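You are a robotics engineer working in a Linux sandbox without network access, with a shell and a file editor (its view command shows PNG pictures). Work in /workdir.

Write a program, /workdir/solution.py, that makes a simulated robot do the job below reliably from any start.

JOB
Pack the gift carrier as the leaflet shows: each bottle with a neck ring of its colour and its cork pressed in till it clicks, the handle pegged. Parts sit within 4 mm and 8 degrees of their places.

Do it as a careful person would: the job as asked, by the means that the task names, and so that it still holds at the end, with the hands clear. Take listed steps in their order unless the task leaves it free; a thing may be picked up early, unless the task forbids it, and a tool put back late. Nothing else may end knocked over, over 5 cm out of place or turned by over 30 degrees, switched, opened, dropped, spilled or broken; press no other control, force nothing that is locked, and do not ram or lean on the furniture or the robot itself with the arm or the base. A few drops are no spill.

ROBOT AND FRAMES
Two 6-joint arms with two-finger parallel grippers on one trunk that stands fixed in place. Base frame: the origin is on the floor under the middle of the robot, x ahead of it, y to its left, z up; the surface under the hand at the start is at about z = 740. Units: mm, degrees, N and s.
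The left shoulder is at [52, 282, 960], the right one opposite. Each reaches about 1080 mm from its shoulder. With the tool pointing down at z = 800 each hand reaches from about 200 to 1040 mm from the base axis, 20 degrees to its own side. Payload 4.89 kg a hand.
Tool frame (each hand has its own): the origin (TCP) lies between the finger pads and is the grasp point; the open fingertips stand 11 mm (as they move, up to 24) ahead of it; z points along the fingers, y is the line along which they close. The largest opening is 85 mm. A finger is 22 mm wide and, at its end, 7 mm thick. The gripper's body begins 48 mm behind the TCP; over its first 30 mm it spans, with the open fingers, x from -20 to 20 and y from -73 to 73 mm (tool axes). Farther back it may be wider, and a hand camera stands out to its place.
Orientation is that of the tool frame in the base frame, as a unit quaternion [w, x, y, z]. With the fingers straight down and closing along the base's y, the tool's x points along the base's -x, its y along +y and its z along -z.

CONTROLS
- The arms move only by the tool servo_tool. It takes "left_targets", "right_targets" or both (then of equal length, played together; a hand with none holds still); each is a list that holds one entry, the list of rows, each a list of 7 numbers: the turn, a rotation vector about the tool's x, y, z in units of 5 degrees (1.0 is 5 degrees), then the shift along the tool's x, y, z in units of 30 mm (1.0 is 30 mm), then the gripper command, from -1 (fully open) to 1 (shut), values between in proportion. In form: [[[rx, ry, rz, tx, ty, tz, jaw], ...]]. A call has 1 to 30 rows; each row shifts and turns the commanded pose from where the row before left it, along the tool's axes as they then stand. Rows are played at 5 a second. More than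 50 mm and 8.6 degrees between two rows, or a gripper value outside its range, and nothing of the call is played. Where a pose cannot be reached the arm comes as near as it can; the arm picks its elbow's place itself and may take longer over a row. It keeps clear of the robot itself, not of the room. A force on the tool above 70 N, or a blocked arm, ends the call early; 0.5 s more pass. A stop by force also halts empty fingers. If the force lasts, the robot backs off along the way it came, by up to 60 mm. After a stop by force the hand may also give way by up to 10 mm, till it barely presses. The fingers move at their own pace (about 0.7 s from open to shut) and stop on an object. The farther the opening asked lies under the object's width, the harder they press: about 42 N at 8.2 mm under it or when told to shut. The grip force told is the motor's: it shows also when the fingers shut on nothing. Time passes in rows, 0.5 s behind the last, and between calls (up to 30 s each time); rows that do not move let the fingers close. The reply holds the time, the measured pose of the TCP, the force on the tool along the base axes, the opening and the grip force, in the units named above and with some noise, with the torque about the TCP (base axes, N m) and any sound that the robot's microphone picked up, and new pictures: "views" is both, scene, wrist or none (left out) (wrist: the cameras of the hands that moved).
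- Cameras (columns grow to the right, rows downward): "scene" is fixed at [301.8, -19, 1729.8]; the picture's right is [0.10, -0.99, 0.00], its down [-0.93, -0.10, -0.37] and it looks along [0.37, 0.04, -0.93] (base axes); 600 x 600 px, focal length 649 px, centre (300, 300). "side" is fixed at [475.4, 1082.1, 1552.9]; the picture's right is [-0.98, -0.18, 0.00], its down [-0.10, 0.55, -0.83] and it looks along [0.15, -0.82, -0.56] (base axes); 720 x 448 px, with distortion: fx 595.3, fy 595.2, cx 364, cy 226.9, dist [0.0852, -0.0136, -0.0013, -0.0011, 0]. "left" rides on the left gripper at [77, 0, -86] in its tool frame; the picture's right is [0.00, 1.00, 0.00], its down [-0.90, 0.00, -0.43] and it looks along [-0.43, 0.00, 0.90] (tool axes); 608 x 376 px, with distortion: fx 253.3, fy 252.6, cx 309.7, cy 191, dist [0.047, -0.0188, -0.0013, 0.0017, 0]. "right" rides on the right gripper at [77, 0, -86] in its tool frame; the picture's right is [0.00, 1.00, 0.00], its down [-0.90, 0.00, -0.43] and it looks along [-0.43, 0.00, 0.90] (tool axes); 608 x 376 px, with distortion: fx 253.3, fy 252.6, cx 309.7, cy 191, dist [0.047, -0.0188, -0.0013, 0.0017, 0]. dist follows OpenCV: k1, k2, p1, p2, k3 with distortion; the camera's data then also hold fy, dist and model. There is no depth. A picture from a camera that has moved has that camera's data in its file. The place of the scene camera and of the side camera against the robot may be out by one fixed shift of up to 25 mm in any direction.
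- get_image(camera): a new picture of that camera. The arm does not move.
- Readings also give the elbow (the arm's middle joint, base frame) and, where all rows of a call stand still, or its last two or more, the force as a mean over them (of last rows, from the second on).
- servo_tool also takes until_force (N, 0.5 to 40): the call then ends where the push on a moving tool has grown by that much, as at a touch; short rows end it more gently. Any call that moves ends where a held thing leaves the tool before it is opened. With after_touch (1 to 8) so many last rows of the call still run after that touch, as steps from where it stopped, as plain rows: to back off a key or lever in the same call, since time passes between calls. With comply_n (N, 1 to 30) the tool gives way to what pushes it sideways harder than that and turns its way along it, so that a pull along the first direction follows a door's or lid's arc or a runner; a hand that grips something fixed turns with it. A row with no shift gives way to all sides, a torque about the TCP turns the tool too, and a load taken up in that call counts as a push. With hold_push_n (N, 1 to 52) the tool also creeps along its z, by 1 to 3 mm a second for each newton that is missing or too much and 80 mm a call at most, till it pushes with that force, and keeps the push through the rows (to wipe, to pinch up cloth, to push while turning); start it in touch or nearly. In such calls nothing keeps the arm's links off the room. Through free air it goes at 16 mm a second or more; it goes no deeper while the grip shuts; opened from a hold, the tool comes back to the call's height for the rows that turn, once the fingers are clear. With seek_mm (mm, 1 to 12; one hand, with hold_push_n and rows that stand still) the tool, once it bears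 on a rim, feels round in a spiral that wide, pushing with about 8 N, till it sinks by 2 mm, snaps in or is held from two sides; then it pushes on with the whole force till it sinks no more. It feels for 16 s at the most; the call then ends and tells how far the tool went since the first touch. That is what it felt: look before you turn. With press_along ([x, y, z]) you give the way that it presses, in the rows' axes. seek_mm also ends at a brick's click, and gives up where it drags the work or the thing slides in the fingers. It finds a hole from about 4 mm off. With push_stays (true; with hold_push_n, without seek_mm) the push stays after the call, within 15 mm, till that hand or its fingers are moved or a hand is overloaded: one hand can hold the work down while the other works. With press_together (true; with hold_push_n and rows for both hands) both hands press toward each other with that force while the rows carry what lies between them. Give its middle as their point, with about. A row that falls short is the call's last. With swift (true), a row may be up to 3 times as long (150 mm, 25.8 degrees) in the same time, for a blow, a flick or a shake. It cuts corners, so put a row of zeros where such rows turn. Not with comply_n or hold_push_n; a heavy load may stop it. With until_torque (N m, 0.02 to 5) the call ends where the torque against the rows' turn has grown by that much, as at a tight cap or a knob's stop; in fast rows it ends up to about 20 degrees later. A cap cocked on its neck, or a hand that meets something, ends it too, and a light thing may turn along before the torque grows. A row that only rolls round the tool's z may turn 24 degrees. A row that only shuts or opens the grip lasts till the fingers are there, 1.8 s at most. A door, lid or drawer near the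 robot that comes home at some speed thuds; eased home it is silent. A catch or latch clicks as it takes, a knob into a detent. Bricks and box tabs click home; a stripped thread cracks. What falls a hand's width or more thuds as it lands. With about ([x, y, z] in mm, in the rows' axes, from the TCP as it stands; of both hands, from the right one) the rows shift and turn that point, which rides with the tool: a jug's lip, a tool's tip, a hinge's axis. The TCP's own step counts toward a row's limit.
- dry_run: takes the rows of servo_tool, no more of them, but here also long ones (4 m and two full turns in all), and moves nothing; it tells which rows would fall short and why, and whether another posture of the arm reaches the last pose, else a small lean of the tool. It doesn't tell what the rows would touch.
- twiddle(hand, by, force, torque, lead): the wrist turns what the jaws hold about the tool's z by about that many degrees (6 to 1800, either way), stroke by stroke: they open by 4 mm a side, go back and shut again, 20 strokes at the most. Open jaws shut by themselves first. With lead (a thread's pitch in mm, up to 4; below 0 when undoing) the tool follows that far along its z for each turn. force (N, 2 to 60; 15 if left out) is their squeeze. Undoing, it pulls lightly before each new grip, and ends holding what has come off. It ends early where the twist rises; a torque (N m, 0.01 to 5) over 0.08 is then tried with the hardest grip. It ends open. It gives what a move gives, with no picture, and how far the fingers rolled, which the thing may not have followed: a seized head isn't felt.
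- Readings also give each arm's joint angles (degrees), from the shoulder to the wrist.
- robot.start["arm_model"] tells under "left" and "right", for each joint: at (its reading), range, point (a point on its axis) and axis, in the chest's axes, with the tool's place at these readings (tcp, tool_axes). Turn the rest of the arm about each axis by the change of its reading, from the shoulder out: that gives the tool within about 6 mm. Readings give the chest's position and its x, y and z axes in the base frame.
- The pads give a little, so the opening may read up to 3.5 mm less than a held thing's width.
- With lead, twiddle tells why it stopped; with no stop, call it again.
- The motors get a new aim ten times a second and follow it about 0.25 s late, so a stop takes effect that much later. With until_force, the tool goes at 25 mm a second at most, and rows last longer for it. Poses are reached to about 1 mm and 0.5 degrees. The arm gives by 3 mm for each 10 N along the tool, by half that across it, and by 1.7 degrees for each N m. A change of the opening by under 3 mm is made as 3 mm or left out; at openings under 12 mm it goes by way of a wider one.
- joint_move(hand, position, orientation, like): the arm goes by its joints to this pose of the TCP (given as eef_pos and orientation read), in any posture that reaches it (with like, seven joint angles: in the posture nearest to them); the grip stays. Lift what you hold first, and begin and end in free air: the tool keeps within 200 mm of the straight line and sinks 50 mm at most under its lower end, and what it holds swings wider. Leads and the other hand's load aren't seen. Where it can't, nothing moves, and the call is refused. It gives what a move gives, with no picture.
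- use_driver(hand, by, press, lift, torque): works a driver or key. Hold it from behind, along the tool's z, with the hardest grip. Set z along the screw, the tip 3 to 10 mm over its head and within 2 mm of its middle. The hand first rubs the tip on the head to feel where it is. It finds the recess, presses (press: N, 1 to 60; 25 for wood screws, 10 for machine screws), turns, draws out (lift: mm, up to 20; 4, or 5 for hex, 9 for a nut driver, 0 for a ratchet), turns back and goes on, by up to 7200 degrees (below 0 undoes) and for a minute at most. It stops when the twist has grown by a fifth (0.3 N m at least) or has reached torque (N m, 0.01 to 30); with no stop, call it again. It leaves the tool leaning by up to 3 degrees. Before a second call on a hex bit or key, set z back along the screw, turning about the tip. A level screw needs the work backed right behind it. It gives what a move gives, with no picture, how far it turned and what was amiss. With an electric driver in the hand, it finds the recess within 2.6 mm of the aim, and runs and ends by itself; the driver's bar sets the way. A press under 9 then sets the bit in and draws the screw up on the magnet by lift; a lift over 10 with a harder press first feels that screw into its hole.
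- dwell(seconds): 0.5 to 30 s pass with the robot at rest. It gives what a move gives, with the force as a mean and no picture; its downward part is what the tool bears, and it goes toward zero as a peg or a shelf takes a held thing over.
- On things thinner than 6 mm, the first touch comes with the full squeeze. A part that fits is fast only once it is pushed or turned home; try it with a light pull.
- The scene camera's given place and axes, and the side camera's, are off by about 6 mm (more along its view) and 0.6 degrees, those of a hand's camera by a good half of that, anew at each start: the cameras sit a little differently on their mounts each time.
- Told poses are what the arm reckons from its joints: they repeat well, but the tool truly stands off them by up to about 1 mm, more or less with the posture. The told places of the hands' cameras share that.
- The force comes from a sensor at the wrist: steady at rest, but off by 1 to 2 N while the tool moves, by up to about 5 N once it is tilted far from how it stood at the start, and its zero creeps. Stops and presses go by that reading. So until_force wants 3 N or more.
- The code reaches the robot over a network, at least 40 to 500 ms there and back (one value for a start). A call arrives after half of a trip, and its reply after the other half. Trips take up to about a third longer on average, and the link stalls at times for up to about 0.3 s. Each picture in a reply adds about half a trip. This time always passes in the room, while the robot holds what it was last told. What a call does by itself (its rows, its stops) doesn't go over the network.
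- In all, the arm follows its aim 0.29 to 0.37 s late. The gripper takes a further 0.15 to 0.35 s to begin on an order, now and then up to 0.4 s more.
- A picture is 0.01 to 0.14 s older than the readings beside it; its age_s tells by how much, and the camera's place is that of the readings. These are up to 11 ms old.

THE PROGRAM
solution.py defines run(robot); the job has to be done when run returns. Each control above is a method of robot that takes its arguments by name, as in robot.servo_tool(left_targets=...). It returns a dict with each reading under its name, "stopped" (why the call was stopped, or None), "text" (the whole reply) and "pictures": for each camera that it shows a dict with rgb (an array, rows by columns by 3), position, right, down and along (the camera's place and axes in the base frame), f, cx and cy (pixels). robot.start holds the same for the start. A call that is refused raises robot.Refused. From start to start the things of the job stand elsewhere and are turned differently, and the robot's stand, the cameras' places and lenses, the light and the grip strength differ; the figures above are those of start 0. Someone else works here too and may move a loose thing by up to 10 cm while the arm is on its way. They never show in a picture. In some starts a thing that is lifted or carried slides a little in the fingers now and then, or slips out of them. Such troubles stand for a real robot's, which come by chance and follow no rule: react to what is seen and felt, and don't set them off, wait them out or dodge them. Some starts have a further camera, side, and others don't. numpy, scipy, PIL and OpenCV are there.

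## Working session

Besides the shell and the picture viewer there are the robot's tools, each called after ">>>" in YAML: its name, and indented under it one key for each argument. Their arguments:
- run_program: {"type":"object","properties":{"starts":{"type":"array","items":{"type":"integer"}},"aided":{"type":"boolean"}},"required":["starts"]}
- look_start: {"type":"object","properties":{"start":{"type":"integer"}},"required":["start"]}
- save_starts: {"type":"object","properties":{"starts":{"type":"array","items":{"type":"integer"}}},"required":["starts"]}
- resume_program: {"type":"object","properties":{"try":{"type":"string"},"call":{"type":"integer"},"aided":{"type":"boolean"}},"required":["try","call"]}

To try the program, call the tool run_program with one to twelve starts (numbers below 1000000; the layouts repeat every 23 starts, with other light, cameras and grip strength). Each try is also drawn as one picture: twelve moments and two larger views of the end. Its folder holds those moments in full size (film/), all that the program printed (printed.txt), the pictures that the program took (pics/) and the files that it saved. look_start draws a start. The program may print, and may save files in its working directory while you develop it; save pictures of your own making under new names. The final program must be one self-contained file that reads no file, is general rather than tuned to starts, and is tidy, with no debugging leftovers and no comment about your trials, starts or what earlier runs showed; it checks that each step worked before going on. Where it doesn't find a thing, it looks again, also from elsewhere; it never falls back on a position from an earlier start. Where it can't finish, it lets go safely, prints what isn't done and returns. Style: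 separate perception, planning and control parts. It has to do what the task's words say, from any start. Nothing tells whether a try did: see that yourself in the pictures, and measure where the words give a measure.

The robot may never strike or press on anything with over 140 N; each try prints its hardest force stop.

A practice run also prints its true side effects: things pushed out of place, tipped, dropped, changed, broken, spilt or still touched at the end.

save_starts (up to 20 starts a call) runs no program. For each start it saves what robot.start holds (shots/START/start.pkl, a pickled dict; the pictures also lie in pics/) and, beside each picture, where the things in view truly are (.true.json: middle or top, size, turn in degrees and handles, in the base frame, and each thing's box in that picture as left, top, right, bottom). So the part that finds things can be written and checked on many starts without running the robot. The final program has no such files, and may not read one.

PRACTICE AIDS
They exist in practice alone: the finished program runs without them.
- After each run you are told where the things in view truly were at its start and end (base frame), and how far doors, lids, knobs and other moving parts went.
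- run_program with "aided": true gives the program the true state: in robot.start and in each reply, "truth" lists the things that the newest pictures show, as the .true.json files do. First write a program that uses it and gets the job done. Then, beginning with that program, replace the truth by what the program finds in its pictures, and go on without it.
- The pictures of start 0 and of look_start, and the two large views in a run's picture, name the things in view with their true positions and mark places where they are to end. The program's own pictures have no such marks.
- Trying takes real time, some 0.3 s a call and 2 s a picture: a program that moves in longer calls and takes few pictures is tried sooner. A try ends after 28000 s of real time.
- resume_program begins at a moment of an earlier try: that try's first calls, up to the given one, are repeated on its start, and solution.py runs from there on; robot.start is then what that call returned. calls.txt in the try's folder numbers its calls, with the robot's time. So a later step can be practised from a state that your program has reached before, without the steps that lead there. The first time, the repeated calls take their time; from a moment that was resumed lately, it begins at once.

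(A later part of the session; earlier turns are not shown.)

```bash
cd /workdir && cat src/c_perception.py | head -420
```

```text
# ======================================================================================
# Perception
# ======================================================================================

CAMERA_MOUNT = shift(77, 0, -86) @ turn("y", -25.5) @ turn("z", 90)

# Least warmth (log red over blue, against the table's) and range of hue (0 yellow to 1 red).
COLOURS = {"yellow": (0.5, -0.3, 0.34), "brass": (0.5, 0.05, 0.48), "light wood": (0.5, 0.27, 0.56),
           "dark wood": (0.36, 0.42, 0.76), "wood": (0.4, 0.27, 0.76), "red": (0.28, 0.72, 1.8),
           "paper": (0.17, -0.2, 1.0)}

# How far a pose may be off before it is fitted: shifts along and turns about x, y and z.
AT_REST = (1.5, 1.5, 0.3, 0.05, 0.05, 1.5)
ON_TABLE = (8, 8, 0.3, 0.05, 0.05, 8)
ON_TABLE_WIDE = (22, 22, 0.3, 0.05, 0.05, 16)
HELD = (0.6, 0.3, 0.3, 0.15, 0.3, 0.15)
SLID = (7, 0.3, 8, 0.15, 8, 0.15)
HELD_FROM_ASIDE = (2, 0.3, 2, 0.15, 0.7, 0.15)
SLID_FROM_ASIDE = (12, 0.3, 20, 0.15, 18, 0.15)
PLAY = {BOTTLE: (2, 2, 0.15, 0.2, 0.2, 0.1), RING: (2.5, 2.5, 0.5, 0.3, 0.3, 0.1), BAR: (8, 0.4, 0.3, 0.1, 0.1, 0.2)}
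LEAST_PLAY = (0.8, 0.8, 0.3, 0.3, 0.1, 0.3)


class Camera:
    """A hand camera: its lens, and its true place on the tool as far as it is known."""

    def __init__(self, picture):
        self.mount = CAMERA_MOUNT
        self.focal = np.array([picture["f"], picture.get("fy", picture["f"])], float)
        self.centre = np.array([picture["cx"], picture["cy"]], float) - 0.5
        self.size = picture["rgb"].shape[1::-1]
        matrix = np.array([[self.focal[0], 0, self.centre[0]], [0, self.focal[1], self.centre[1]], [0, 0, 1]])
        distortion = np.array(picture.get("dist", np.zeros(5)), float)
        self.maps = cv2.initUndistortRectifyMap(matrix, distortion, None, matrix, self.size, cv2.CV_32FC1)
        self.outside = np.any([(m < 1) | (m > size - 2) for m, size in zip(self.maps, self.size)], axis=0)

    def pixels(self, points):
        return points[..., :2] / np.maximum(points[..., 2:], 1.0) * self.focal + self.centre

    def silhouette(self, bodies, frame):
        """The pixels that these bodies cover when they have this pose in the camera's frame."""
        mask = np.zeros(self.size[::-1], np.uint8)
        for body in bodies:
            corners = apply(frame, body.corners)
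            front, back = corners[corners[:, 2] > 15], corners[corners[:, 2] <= 15]
            if len(front):
                way = back[None] - front[:, None]
                cuts = front[:, None] + way * (15 - front[:, None, 2:]) / way[..., 2:]
                outline = np.round(4 * self.pixels(np.vstack([front, cuts.reshape(-1, 3)]))).astype(np.int32)
                cv2.fillConvexPoly(mask, cv2.convexHull(outline), 1, shift=2)
        return mask > 0


def grown(mask, pixels):
    disc = cv2.getStructuringElement(cv2.MORPH_ELLIPSE, (2 * pixels + 1, 2 * pixels + 1))
    return cv2.dilate(mask.astype(np.uint8), disc) > 0


class View:
    """One picture of a hand camera, freed of distortion, with the tool's pose and opening."""

    def __init__(self, camera, rgb, tool, width):
        self.camera, self.tool, self.gripper = camera, tool, gripper_shape(round(min(width, 86.0), 1))
        straight = cv2.remap(rgb.astype(np.float32), *camera.maps, cv2.INTER_CUBIC, borderMode=cv2.BORDER_REPLICATE)
        self.image = cv2.GaussianBlur(straight, (0, 0), 0.7).clip(0)
        self.evidences = {}

    @property
    def pose(self):
        return self.tool @ self.camera.mount

    def project(self, points):
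        return self.camera.pixels(apply(inverse(self.pose), points))

    def silhouette(self, things):
        masks = [self.camera.silhouette(thing.kind.shape.bodies, inverse(self.pose) @ thing.pose) for thing in things]
        return np.any(masks, axis=0) if masks else np.zeros_like(self.camera.outside)

    @cached_property
    def blind(self):
        fingers = self.camera.silhouette(self.gripper.bodies, inverse(self.camera.mount))
        return grown(fingers, 4) | self.camera.outside

    def free(self, things):
        """The pixels that neither the fingers nor these things take up."""
        return ~(self.blind | grown(self.silhouette(things), 2))

    @cached_property
    def tones(self):
        """Warmth, hue and brightness of each pixel, measured against the table, which is the coolest large thing."""
        logs = np.log(self.image + 8)
        warmth = logs[..., 0] - logs[..., 2]
        table = ~self.blind & (warmth < np.percentile(warmth[~self.blind], 10) + 0.2)
        logs = logs - np.median(logs[table], axis=0)
        warmth = logs[..., 0] - logs[..., 2]
        return warmth, (logs[..., 0] - logs[..., 1]) / np.maximum(warmth, 0.1), logs[..., 1]

    def evidence(self, colour):
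        """Per pixel: 1 where it has this colour, -1 where it is bare table, a little below 0 elsewhere."""
        if colour not in self.evidences:
            warmth, hue, brightness = self.tones
            least, low, high = COLOURS[colour]
            match = np.clip((warmth - least) / 0.16 + 0.5, 0, 1) * (hue > low) * (hue < high)
            if colour == "paper":
                match = match * (brightness > -0.5) * (warmth < 0.75)
            bare = np.clip((0.28 - warmth) / 0.12, 0, 1)
            self.evidences[colour] = (match - (1 - match) * (0.3 + 0.7 * bare)).astype(np.float32)
        return self.evidences[colour]

    def in_line(self, thing, others):
        """Those of the others that lie near the line of sight to the thing, before or behind it."""
        eye = self.pose[:3, 3]
        sight = unit(thing.middle - eye)
        return [other for other in others if other is not thing and np.linalg.norm(np.cross(other.middle - eye, sight))
                < other.kind.shape.radius + thing.kind.shape.radius + 8]

    def edges(self, thing, others):
        """The edge points of the thing that nothing hides, with their directions and their share of all."""
        frame, eye = thing.pose, self.pose[:3, 3]
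        points, directions = thing.kind.shape.edges(apply(inverse(frame), eye))
        points, directions = apply(frame, points), directions @ frame[:3, :3].T
        pixels = self.project(points)
        seen = np.all((pixels > 6) & (pixels < np.array(self.camera.size) - 7), axis=1)
        blockers = [(other.kind.shape, other.pose, -0.35) for other in self.in_line(thing, others)]
        for shape, place, margin in [(self.gripper, self.tool, 1.0)] + blockers:
            local = inverse(place)
            seen[seen] = ~shape.hides(apply(local, points[seen]), apply(local, eye), margin)
        return points[seen], directions[seen], seen.sum() / max(len(seen), 1)

    @cached_property
    def gradients(self):
        return [cv2.Sobel(self.image, -1, *order) / 8 for order in ((1, 0), (0, 1))]

    def contrast(self, pixels, along):
        """From 0 to 1: how clear an edge that runs along these directions the picture has at these pixels."""
        right, down = (cv2.remap(gradient, pixels.astype(np.float32), None, cv2.INTER_LINEAR)
                       for gradient in self.gradients)
        across, lengthwise = (np.linalg.norm(right * x[:, None] + down * y[:, None], axis=-1)
                              for x, y in ((-along[:, 1], along[:, 0]), along.T))
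        strength = (across - lengthwise).clip(0)
        return strength / (strength + 8)

    def match(self, points, directions, reach):
        """For edge points in the camera's frame: the nearest edge in the picture, its normal and its weight."""
        start = self.camera.pixels(points)
        along = self.camera.pixels(points + 0.5 * directions) - start
        long_enough, along = np.linalg.norm(along, axis=1) > 0.04, unit(along)
        normals = along[:, ::-1] * (-1, 1)
        steps = np.arange(-reach - 1, reach + 1.01, 0.25)
        profile = 0
        for beside in (-1, 0, 1):
            spots = ((start + beside * along)[:, None] + steps[:, None] * normals[:, None]).astype(np.float32)
            profile = profile + cv2.remap(self.image, spots, None, cv2.INTER_CUBIC, borderMode=cv2.BORDER_REPLICATE) / 3
        slope = np.linalg.norm(profile[:, 4:] - profile[:, :-4], axis=2)
        before, here, after, steps = slope[:, :-4], slope[:, 2:-2], slope[:, 4:], steps[4:-4]
        peaks = here * ((here >= slope[:, 1:-3]) & (here > slope[:, 3:-1]) & (here > 4))
        best = np.arange(len(points)), np.argmax(np.sqrt(peaks) * np.exp(-0.5 * (steps / reach) ** 2), axis=1)
        bend = np.minimum(before[best] - 2 * here[best] + after[best], -1e-6)
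        offsets = steps[best[1]] + np.clip(0.25 * (before[best] - after[best]) / bend, -0.3, 0.3)
        return start + offsets[:, None] * normals, normals, np.minimum(peaks[best] / 16, 1) * long_enough


# ---- Fitting models to the edges in pictures ----

@dataclass
class Sighting:
    """Edge points seen in a view. place(values) is their frame in the camera's; it depends on these unknowns."""
    view: View
    points: np.ndarray
    directions: np.ndarray
    place: object
    unknowns: list

    def match(self, values, reach):
        frame = self.place(values)
        self.targets, self.normals, self.weights = self.view.match(
            apply(frame, self.points), self.directions @ frame[:3, :3].T, reach)

    def pixels(self, values):
        return self.view.camera.pixels(apply(self.place(values), self.points))

    def errors(self, values):
        return ((self.pixels(values) - self.targets) * self.normals).sum(axis=1)

    def contrast(self, changes):
        """The contrast summed over the edge points, for each of these changes of their frame."""
        frame, camera, every = self.place(np.zeros(6)), self.view.camera, len(self.points) // 120 + 1
        points, frames = self.points[::every], (frame @ changes).astype(np.float32)
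        steps = camera.pixels(apply(frame, points + self.directions[::every])) - camera.pixels(apply(frame, points))
        pixels = camera.pixels(points.astype(np.float32) @ frames[:, :3, :3].swapaxes(1, 2) + frames[:, None, :3, 3])
        lengths = every * np.linalg.norm(steps, axis=1)
        return self.view.contrast(pixels, unit(steps).astype(np.float32)) @ lengths, lengths.sum()


def support(sightings, values):
    """How well the edge points lie on edges of the pictures, from 0 to 1."""
    shares = [np.zeros(3)]
    for sighting in sightings:
        sighting.match(values, 2.0)
        shares.append(sighting.weights * np.exp(-(sighting.errors(values) / 0.8) ** 2))
    return float(np.concatenate(shares).mean())


def adjust(sightings, sigmas, reaches, start=None):
    """Robust least squares over the unknowns; the edges are sought anew within each of the reaches (pixels)."""
    sigmas = np.asarray(sigmas, float)
    values = np.zeros(len(sigmas)) if start is None else np.array(start, float)
    for reach in reaches:
        slopes = []
        for sighting in sightings:
            sighting.match(values, reach)
            errors = sighting.errors(values)
            trials = values + 0.01 * np.eye(len(values))[sighting.unknowns]
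            slopes.append(np.stack([(sighting.errors(trial) - errors) / 0.01 for trial in trials], axis=1))
        for _ in range(3):
            normal, gradient = np.diag(sigmas ** -2), values / sigmas ** 2
            for sighting, slope in zip(sightings, slopes):
                errors = sighting.errors(values)
                weights = sighting.weights / (1 + (3 * errors / reach) ** 2) ** 2
                normal[np.ix_(sighting.unknowns, sighting.unknowns)] += slope.T @ (slope * weights[:, None])
                gradient[sighting.unknowns] += slope.T @ (weights * errors)
            values = values - np.linalg.solve(normal, gradient)
    return values


def scan(sightings, sigmas):
    """Tries a grid of shifts and turns within the sigmas. Returns the one that lays the points best on edges."""
    rates = np.max([[np.linalg.norm(sighting.pixels(trial) - sighting.pixels(0 * trial), axis=1).mean()
                     for trial in np.eye(6)] for sighting in sightings], axis=0) + 1e-3
    step = 0.7
    while np.prod(2 * (sigmas * rates // step) + 1) > 5000:
        step *= 1.1
    trials = np.array(list(itertools.product(*[np.arange(-count, count + 1) for count in sigmas * rates // step])))
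    trials *= step / rates
    changes = np.tile(np.eye(4), (len(trials), 1, 1))
    changes[:, :3, :3], changes[:, :3, 3] = Rotation.from_rotvec(trials[:, 3:], degrees=True).as_matrix(), trials[:, :3]
    contrasts, lengths = zip(*[sighting.contrast(changes) for sighting in sightings])
    return trials[np.argmax(sum(contrasts) / sum(lengths) - 0.02 * ((trials / sigmas) ** 2).sum(axis=1))]


def fit(group, views, others, sigmas, axes=None):
    """Moves the first thing of a group, which holds the others, onto its edges. Returns the support."""
    thing = group[0]
    pivot = pose(thing.middle) if axes is None else axes
    sightings = []
    for view, member in itertools.product(views, group):
        points, directions, _ = view.edges(member, others + group)
        if len(points) >= 4:
            sightings.append(Sighting(view, apply(inverse(pivot), points), directions @ pivot[:3, :3],
                                      lambda values, seen=inverse(view.pose) @ pivot: seen @ nudge(values), list(range(6))))
    if not sightings:
        return 0.0
    values = adjust(sightings, sigmas, (2, 1.5, 1.5), scan(sightings, np.array(sigmas)))
    thing.put(pivot @ nudge(values) @ inverse(pivot) @ thing.pose, thing.holder)
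    return support(sightings, values)


def finger_sighting(view, first):
    """The edges of the pads, for the six unknowns of the camera's mount from this one on."""
    shape, mount = view.gripper, view.camera.mount
    return Sighting(view, shape.points, shape.directions,
                    lambda values: inverse(mount @ nudge(values[first:first + 6])), list(range(first, first + 6)))


def seat_camera(views):
    """Finds roughly where a camera sits on its tool, from the fingers in its pictures."""
    sightings = [finger_sighting(view, 0) for view in views]
    starts = itertools.product(range(-8, 9, 2), range(-8, 9, 2), range(-12, 13, 4), [0], [0], [0])
    results = [adjust(sightings, (6, 6, 9, 0.01, 0.01, 0.01), (4, 2), start) for start in starts]
    camera = views[0].camera
    camera.mount = camera.mount @ nudge(max(results, key=lambda values: support(sightings, values)))


def calibrate(views, marks, things):
    """Refines the cameras' mounts and the poses of the marks, which are things on the table, all together."""
    cameras = list(dict.fromkeys(view.camera for view in views))
    sigmas = [1.5, 1.5, 1.5, 0.5, 0.5, 0.5] * len(cameras) + list(ON_TABLE) * len(marks)
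    sightings = []
    for view in views:
        own, jitter = 6 * cameras.index(view.camera), len(sigmas)
        sigmas += [0.4, 0.4, 0.4, 0.04, 0.04, 0.04]
        sightings.append(finger_sighting(view, own))
        for index, mark in enumerate(marks, len(cameras)):
            points, directions, _ = view.edges(mark, things)
            blocks = [slice(first, first + 6) for first in (own, jitter, 6 * index)]

            def place(values, eye=view.pose, middle=pose(mark.middle), blocks=blocks):
                return inverse(eye @ nudge(values[blocks[0]] + values[blocks[1]])) @ middle @ nudge(values[blocks[2]])

            if len(points) >= 20:
                unknowns = [i for block in blocks for i in range(block.start, block.stop)]
                sightings.append(Sighting(view, points - mark.middle, directions, place, unknowns))
    values = adjust(sightings, sigmas, (4, 3, 2, 1.5, 1.5)).reshape(-1, 6)
    for camera, change in zip(cameras, values):
        camera.mount = camera.mount @ nudge(change)
    for mark, change in zip(marks, values[len(cameras):]):
        mark.put(pose(mark.middle) @ nudge(change) @ pose(-mark.middle) @ mark.pose)


# ---- Finding things by colour and outline ----

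def coloured_bodies(kind):
    """The bodies that show the kind's colour: the shank of a cork does not."""
    return kind.shape.bodies[1:] if kind is CORK else kind.shape.bodies


def cross_sections(group, cell):
    """Level cuts through a group that stands at the origin, as (height, picture with rows along y)."""
    placed = [(body, member.pose) for member in group for body in coloured_bodies(member.kind)]
    corners = np.vstack([apply(frame, body.corners) for body, frame in placed])
    half = int(np.hypot(corners[:, 0], corners[:, 1]).max() / cell) + 6
    xs, ys = np.meshgrid(*[cell * np.arange(-half, half + 1)] * 2)
    low, high = corners[:, 2].min(), corners[:, 2].max()
    for share in (0.1, 0.9) if high - low < 15 else (0.05, 0.25, 0.55, 0.85):
        points = np.stack([xs, ys, np.full(xs.shape, low + share * (high - low))], axis=-1)
        distance = np.min([body.distance(apply(inverse(frame), points)) for body, frame in placed], axis=0)
        yield points[0, 0, 2], np.clip(0.5 - distance / cell, 0, 1).astype(np.float32)


def level_grid(cell):
    """Points at table height over all the area that the hands can work in, in rows along y."""
    return np.stack(np.broadcast_arrays(*np.meshgrid(np.arange(150, 1250, cell), np.arange(-750, 750, cell)), TABLE), axis=-1)


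def fused(views, pictures, masks, points):
    """What the pictures, one for each view, show at these points on average; only where the masks allow."""
    total = sum(cv2.remap(np.dstack([picture * mask, mask]).astype(np.float32),
                          view.project(points).astype(np.float32), None, cv2.INTER_LINEAR)
                for view, picture, mask in zip(views, pictures, masks))
    return total[..., 0] / (total[..., 1] + 0.3)


def table_top(views):
    """The room over the table, as a body: the hull of the largest bare patch."""
    points = level_grid(5.0)
    bare = fused(views, [view.tones[0] < 0.15 for view in views], [~view.blind for view in views], points) > 0.4
    labels = ndimage.label(ndimage.binary_opening(bare, iterations=2))[0]
    patch = points[labels == 1 + np.argmax(np.bincount(labels[bare], minlength=2)[1:])]
    outline = patch[ConvexHull(patch[:, :2]).vertices]
    return Convex(np.vstack([outline - 500 * UP, outline + 500 * UP]))


def likely_poses(group, views, known, table, count):
    """The poses on the table at which the group's cross sections match the colours seen best."""
    thing, rest = group[0], group[0].pose
    radius = thing.kind.shape.radius
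    cell = 2.0 if thing.kind.is_small else 2.5 if radius < 150 else 6.0
    points, layers = level_grid(cell), []
    pictures, masks = [view.evidence(thing.colour) for view in views], [view.free(known) for view in views]
    for height, section in cross_sections(group, cell):
        band = cv2.dilate(section, cv2.getStructuringElement(cv2.MORPH_ELLIPSE, (9, 9))) - section
        layers.append((fused(views, pictures, masks, points + height * UP),
                       section / section.sum() - 0.5 * band / band.sum()))
    best, best_yaw = np.full(points.shape[:2], -np.inf), np.zeros(points.shape[:2])
    for yaw in thing.kind.yaws(rest, np.clip(300 / radius, 4, 20)):
        score = 0
        for seen, kernel in layers:
            spin = cv2.getRotationMatrix2D(((len(kernel) - 1) / 2,) * 2, -yaw, 1)
            score = score + cv2.filter2D(seen, -1, cv2.warpAffine(kernel, spin, kernel.shape),
                                         borderType=cv2.BORDER_CONSTANT) / len(layers)
        best_yaw[score > best] = yaw
        best = np.maximum(best, score)
    peaks = (best == ndimage.maximum_filter(best, int(radius / cell) | 1)) & (best > 0.1)
    peaks[peaks] = table.distance(points[peaks]) < -15 - radius / 4
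    order = np.argsort(-best[peaks])[:count]
    return [pose(point) @ turn("z", yaw) @ rest for point, yaw in zip(points[peaks][order], best_yaw[peaks][order])]


def agreement(group, views, others):
    """How well the group's outline fits its colour in the pictures (0 to 1), and in how many it shows."""
    total, seen = 0.0, 0.0
    for view in views:
        inside = np.any([view.camera.silhouette(coloured_bodies(member.kind), inverse(view.pose) @ member.pose)
                         for member in group], axis=0)
        if inside.any():
            free = view.free([other for other in view.in_line(group[0], others) if other not in group])
            band = grown(inside, 5) & ~grown(view.silhouette(group), 1) & free
            evidence = view.evidence(group[0].colour)
            share = (inside & free).sum() / inside.sum()
            if share > 0.2 and band.any():
                total += share * ((evidence[inside & free].mean() + 1) / 2 - evidence[band].clip(0).mean())
                seen += share
    return total / max(seen, 1e-6), seen


@dataclass
class Finding:
    """A fitted pose: the support that its edges have, how well its colour agrees, and in how many views it shows."""
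    pose: np.ndarray
    edges: float
    colour: float
    seen: float

    @property
    def merit(self):
        return self.colour + 0.6 * self.edges if self.seen else 1.7 * self.edges


# ---- The scene ----

INVENTORY = [(LEAFLET, 1), (CARRIER, 1), (BOARD, 1), (RACK, 1), (BOTTLE, 2), (BAR, 1), (RING, 2), (CORK, 4), (PEG, 2)]
LEAST_AGREEMENT, LEAST_SUPPORT, SURE_MERIT = 0.42, 0.42, 1.0


class Scene:
    """All the things of the job, and the means to find them and to keep their poses true.

    shunned holds arms and tool poses with which steps have failed.
    """

    def __init__(self):
        self.inventory = [Thing(kind, colour) for kind, count in INVENTORY for colour in kind.colours
                          for _ in range(count)]
        self.carrier, self.rack, self.table, self.shunned = self.of(CARRIER)[0], self.of(RACK)[0], None, []
        self.inventory += [Thing(kind, "dark wood", seat, self.rack)
                           for kind, seat in zip((LOWER_DIVIDER, UPPER_DIVIDER), RACK_SEATS)]

    @property
```

```bash
cd /workdir && tail -n +421 src/c_perception.py; cat src/e_control.py
```

```text
    def things(self):
        return [thing for thing in self.inventory if thing.is_found]

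    @property
    def missing(self):
        return [thing for thing in self.inventory if thing.seat is None]

    def of(self, kind):
        return [thing for thing in self.inventory if thing.kind is kind]

    def without(self, *left_out):
        return [thing for thing in self.things if thing not in left_out]

    def group(self, thing):
        """The thing with the dividers that stand in it."""
        return [thing] + [other for other in self.inventory if other.holder is thing is self.rack]

    def forget(self, thing):
        thing.last_pose, thing.seat, thing.holder, thing.is_home = thing.pose, None, None, False

    def try_pose(self, thing, frame, views, sigmas):
        """Fits a thing on the table from this pose on. Returns the outcome."""
        thing.put(frame)
        if thing.kind.is_round and abs(frame[2, 2]) > 0.9:
            sigmas = sigmas[:5] + (0.05,)
        edges = fit(self.group(thing), views, self.things, sigmas)
        return Finding(thing.pose, edges, *agreement(self.group(thing), views, self.things))

    def best_pose(self, thing, frame, views):
        """The best fit on the table near this pose; in doubt it seeks wider, and tries how else the thing can lie."""
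        findings = [self.try_pose(thing, frame, views, ON_TABLE)]
        if findings[0].merit < SURE_MERIT:
            findings.append(self.try_pose(thing, frame, views, ON_TABLE_WIDE))
        best = max(findings, key=lambda finding: finding.merit)
        if thing.kind is BOARD:
            findings.append(self.try_pose(thing, best.pose @ turn("z", 180), views, ON_TABLE))
        elif thing.kind in (CORK, PEG) and best.colour > 0.25 and (best.edges < 0.6 or best.pose[2, 2] < 0.9):
            spot = shift(*apply(best.pose, thing.kind.shape.middle)[:2], TABLE) @ turn("z", heading(frame[:3, 1]) - 90)
            near = sorted(views, key=lambda view: np.linalg.norm(view.pose[:3, 3] - spot[:3, 3]))[:4]
            others = [self.try_pose(thing, spot @ turn("z", yaw) @ rest, near, ON_TABLE[:5] + (16,))
                      for rest in thing.kind.rests for yaw in thing.kind.yaws(rest, 30)]
            findings += [self.try_pose(thing, other.pose, views, ON_TABLE)
                         for other in sorted(others, key=lambda finding: -finding.merit)[:3]]
        return max(findings, key=lambda finding: finding.merit + 0.07 * (abs(finding.pose[2, 2] - frame[2, 2]) < 0.1))

    def search(self, views, wanted):
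        """Looks in the views for these things, in their order."""
        for _, alike in itertools.groupby(wanted, lambda thing: (thing.kind, thing.colour)):
            alike, known, frames = list(alike), self.things, []
            first = alike[0]
            for rest in first.kind.rests:
                if abs(rest[2, 2]) > 0.9 or not first.kind.is_small:
                    first.put(rest)
                    frames += [frame for frame in likely_poses(self.group(first), views, known, self.table, len(alike) + 1)
                               if not first.kind.is_small or all(separation(frame, other)[0] > 30 for other in frames)]
            findings = [self.best_pose(first, frame, views) for frame in frames]
            first.seat = None
            for finding in sorted(findings, key=lambda finding: -finding.merit):
                if alike:
                    alike[0].put(finding.pose)
                    colour, seen = agreement(self.group(alike[0]), views, self.things)
                    if colour > LEAST_AGREEMENT and seen > 0.7:
                        alike.pop(0).turn_as_before()
                    else:
                        alike[0].seat = None

    def first_survey(self, views):
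        """Calibrates the cameras on the fingers, the carrier and the board, and finds everything else."""
        for camera in dict.fromkeys(view.camera for view in views):
            seat_camera([view for view in views if view.camera is camera][:2])
        self.table = table_top(views)
        self.search(views, [thing for thing in self.missing if thing.kind in (LEAFLET, CARRIER, BOARD)])
        marks = [thing for thing in self.things if thing.kind in (CARRIER, BOARD)]
        for _ in range(2):
            calibrate(views, marks, self.things)
        self.search(views, self.missing)

    def tell_dividers_apart(self, views):
        """Decides which of the dividers in the rack has its slot upward."""
        dividers, merits = self.group(self.rack)[1:], []
        for seats in (RACK_SEATS, RACK_SEATS[::-1]):
            for divider, seat in zip(dividers, seats):
                divider.seat = seat
            edges = sum(fit([divider], views, self.things, (1.5, 1.5, 0.15, 0.3, 0.3, 0.5)) for divider in dividers)
            merits.append((edges, [divider.seat for divider in dividers]))
        for divider, seat in zip(dividers, max(merits, key=lambda merit: merit[0])[1]):
            divider.seat = seat

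    def shows(self, thing, view):
        """Whether enough of the thing lies open to the view to tell where it is."""
        points, _, share = view.edges(thing, self.things)
        return share > 0.3 or thing is self.carrier and len(points) > 80

    def locate(self, thing, view):
        """Fits a thing that stands on the table anew. Returns whether it is still there."""
        thing.last_pose = thing.pose
        if not self.shows(thing, view):
            return True
        unmoved = self.try_pose(thing, thing.last_pose, [view], AT_REST)
        finding, least = self.best_pose(thing, thing.last_pose, [view]), LEAST_AGREEMENT
        if finding.merit < unmoved.merit + 0.04:
            finding, least = unmoved, LEAST_AGREEMENT / 2
        is_there = finding.edges > LEAST_SUPPORT or finding.colour > least and thing is not self.carrier
        thing.put(finding.pose if is_there else thing.last_pose)
        return is_there

    def refit(self, thing, view):
        """Fits a thing anew, after what it sits in. Returns whether that which stands on the table is still there."""
        if thing.holder is None:
            return self.locate(thing, view)
        is_there = self.refit(thing.holder, view)
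        if is_there and self.shows(thing, view):
            self.fit_in_seat(thing, view)
        return is_there

    def fit_in_seat(self, thing, view):
        axes = thing.pose @ pose(thing.kind.shape.middle)
        return fit([thing], [view], self.things, PLAY.get(thing.kind, LEAST_PLAY), axes)

    def is_astray(self, thing, view):
        """Whether the view shows plainly that the thing is not in its seat."""
        return view.edges(thing, self.things)[2] > 0.6 and self.fit_in_seat(thing, view) < 0.17

    def review(self, view):
        """Forgets the place of each thing on the table that this view shows to be gone."""
        for thing in self.things:
            if thing.holder is None and thing.kind is not LEAFLET:
                colour, seen = agreement(self.group(thing), [view], self.things)
                near = np.linalg.norm(thing.middle - view.pose[:3, 3]) < 420
                if near and seen > 0.8 and colour < 0.2 and not self.locate(thing, view):
                    self.forget(thing)

    def fit_in_hand(self, thing, view):
        """Finds how a thing sits between the fingers. Returns whether it has slid.

        A change of size alone is no proof of that, since a dim rim makes a thing look smaller.
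        """
        if not self.shows(thing, view):
            return False
        pads = view.tool @ shift(z=finger_tip(thing.width) - 6)
        steady = fit([thing], [view], self.things, HELD, pads)
        seat, before = thing.seat, apply(thing.pose, thing.kind.shape.corners)
        gain = fit([thing], [view], self.things, SLID, pads) - steady
        across = np.cross(apply(thing.pose, thing.kind.shape.corners) - before, unit(before - view.pose[:3, 3]))
        if gain > 0.15 and np.linalg.norm(across, axis=1).max() > 1.8:
            return True
        thing.seat = seat
        return False

    def fit_from_aside(self, thing, view):
        """The same in a view of the other hand, which shows the plane that a thing can slide in."""
        hand, seat, before = thing.holder, thing.seat, apply(thing.pose, thing.kind.shape.corners)
        others = self.things + [Thing(Kind("hand", gripper_shape(round(hand.width, 1)), ()), "black", hand.pose)]
        pads = hand.pose @ shift(z=finger_tip(thing.width) - 6)
        steady, _, slid = (fit([thing], [view], others, sigmas, pads)
                           for sigmas in (HELD_FROM_ASIDE, SLID_FROM_ASIDE, HELD_FROM_ASIDE))
        way = np.linalg.norm(apply(thing.pose, thing.kind.shape.corners) - before, axis=1).max()
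        if way > 3 and slid > max(steady - 0.03, 0.3):
            return True
        thing.seat = seat
        return False


# ======================================================================================
# Control
# ======================================================================================

FULL_OPENING = 85.0


class Setback(Exception):
    """A step did not go as planned; the job goes on from what is known now."""


class Hand:
    """One arm with its gripper and camera. The servo's rows are steps, so the commanded pose is kept here."""

    def __init__(self, robot, name):
        self.robot, self.name, self.arm, self.camera, self.heard = robot, name, ARMS[name], None, ""
        self.read(robot.start)
        self.aim, self.opening = self.pose, min(self.width, FULL_OPENING)

    def read(self, reply):
        w, x, y, z = reply[f"{self.name}_orientation"]
        rotation = Rotation.from_quat([x, y, z, w])
        self.picture = (reply.get("pictures") or {}).get(self.name)
        if self.picture:
            axes = np.array([self.picture[axis] for axis in ("right", "down", "along")], float).T
            rotation = Rotation.from_matrix(axes @ CAMERA_MOUNT[:3, :3].T)
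        self.pose = pose(reply[f"{self.name}_eef_pos"], rotation.as_matrix())
        self.width = reply[f"{self.name}_gripper_width"]
        self.force = np.array(reply.get(f"{self.name}_mean force", reply[f"{self.name}_ft_force"]), float)
        self.stopped = reply["stopped"]
        self.heard += str(reply.get("heard", ""))

    def play(self, frames, views="none", **options):
        """Sends the hand through these poses, a row for each. Returns whether something stopped it."""
        for first in range(0, len(frames), 30):
            path, jaw = [self.aim, *frames[first:first + 30]], float(1 - 2 * self.opening / FULL_OPENING)
            steps = [inverse(a) @ b for a, b in zip(path[:-1], path[1:])]
            rows = [[*(rotation_vector(step) / 5).tolist(), *(step[:3, 3] / 30).tolist(), jaw] for step in steps]
            try:
                self.read(self.robot.servo_tool(**{f"{self.name}_targets": [rows]}, views=views, **options))
            except self.robot.Refused as refusal:
                raise Setback(f"a move of the {self.name} hand was refused: {refusal}") from refusal
            self.aim = self.halted_on(path) if self.stopped else path[-1]
            distance, angle = separation(self.aim, self.pose)
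            if "hold_push_n" in options or distance > 4 or angle > 2:
                self.aim = self.pose
            if self.stopped:
                return True
        return False

    def halted_on(self, path):
        """The commanded pose after a stop: on the line of the row that was stopped, as far as the tool got."""
        row = re.search(r"row (\d+)", self.stopped)
        if not row or not 0 < int(row[1]) < len(path):
            return self.pose
        a, b = path[int(row[1]) - 1], path[int(row[1])]
        line = b[:3, 3] - a[:3, 3]
        return between(a, b, (self.pose[:3, 3] - a[:3, 3]) @ line / max(line @ line, 0.25))

    def follow(self, frames, step, eased=False, **options):
        """Moves along these poses by rows of at most this length; the tool leans where it couldn't reach otherwise."""
        frames = np.array([self.aim, *self.arm.within_reach(np.array(frames))])
        turns = Rotation.from_matrix(frames[:, :3, :3])
        gaps = np.maximum(np.linalg.norm(np.diff(frames[:, :3, 3], axis=0), axis=1) / step,
                          np.degrees((turns[:-1].inv() * turns[1:]).magnitude()) / min(step, 7.5))
        marks = np.concatenate([[0], np.cumsum(gaps + 1e-6)])
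        shares = np.linspace(0, 1, int(marks[-1] * (1.6 if eased else 1)) + 2)[1:]
        samples = marks[-1] * ((1 - np.cos(np.pi * shares)) / 2 if eased else shares)
        positions = np.stack([np.interp(samples, marks, frames[:, axis, 3]) for axis in range(3)], axis=1)
        return self.play([pose(*both) for both in zip(positions, Slerp(marks, turns)(samples).as_matrix())], **options)

    def settle(self):
        """In free air, takes the difference between commanded and reached pose beyond the servo's play as drift."""
        offset = self.pose[:3, 3] - self.aim[:3, 3]
        twist = Rotation.from_matrix(self.pose[:3, :3] @ self.aim[:3, :3].T).as_rotvec(degrees=True)
        drift = nudge(np.concatenate([offset - offset.clip(-0.5, 0.5), twist - twist.clip(-0.25, 0.25)]))
        self.aim = pose(self.aim[:3, 3] + drift[:3, 3], drift[:3, :3] @ self.aim[:3, :3])

    def fly(self, frames, step=45.0):
        """A move through free air."""
        if self.follow(frames, step, eased=True):
            raise Setback(f"the {self.name} hand was stopped on its way: {self.stopped}")
        self.settle()

    def feel(self, frame, force=4.0, step=4.0):
        """Moves straight to the pose unless it touches something first. Returns whether it did."""
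        return self.follow([frame], step, until_force=force)

    def resting_force(self):
        self.play([self.aim] * 3)
        return self.force

    def push(self, frame, free):
        """Like feel, also for what gives way so easily that only the force at rest, against the free one, tells of it."""
        way = unit(frame[:3, 3] - self.aim[:3, 3])
        return self.feel(frame, step=3) or (free - self.resting_force()) @ way > 1.8

    def press_down(self, depth):
        """Presses straight down, harder and harder, till something snaps in. Returns whether that was heard."""
        self.heard, end = "", raised(self.aim, -depth)
        for force in (20, 40):
            if not self.feel(end, force, step=2) or "snap" in self.heard:
                return "snap" in self.heard
        self.play([self.aim] * 10, hold_push_n=52, press_along=(-self.aim[2, :3]).tolist())
        return "snap" in self.heard

    def set_opening(self, width):
        self.opening = float(np.clip(width, 0, FULL_OPENING))
        self.play([self.aim])

    def look(self):
        self.play([self.aim], views="wrist")
        self.camera = self.camera or Camera(self.picture)
        return View(self.camera, self.picture["rgb"], self.pose, self.width)
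```

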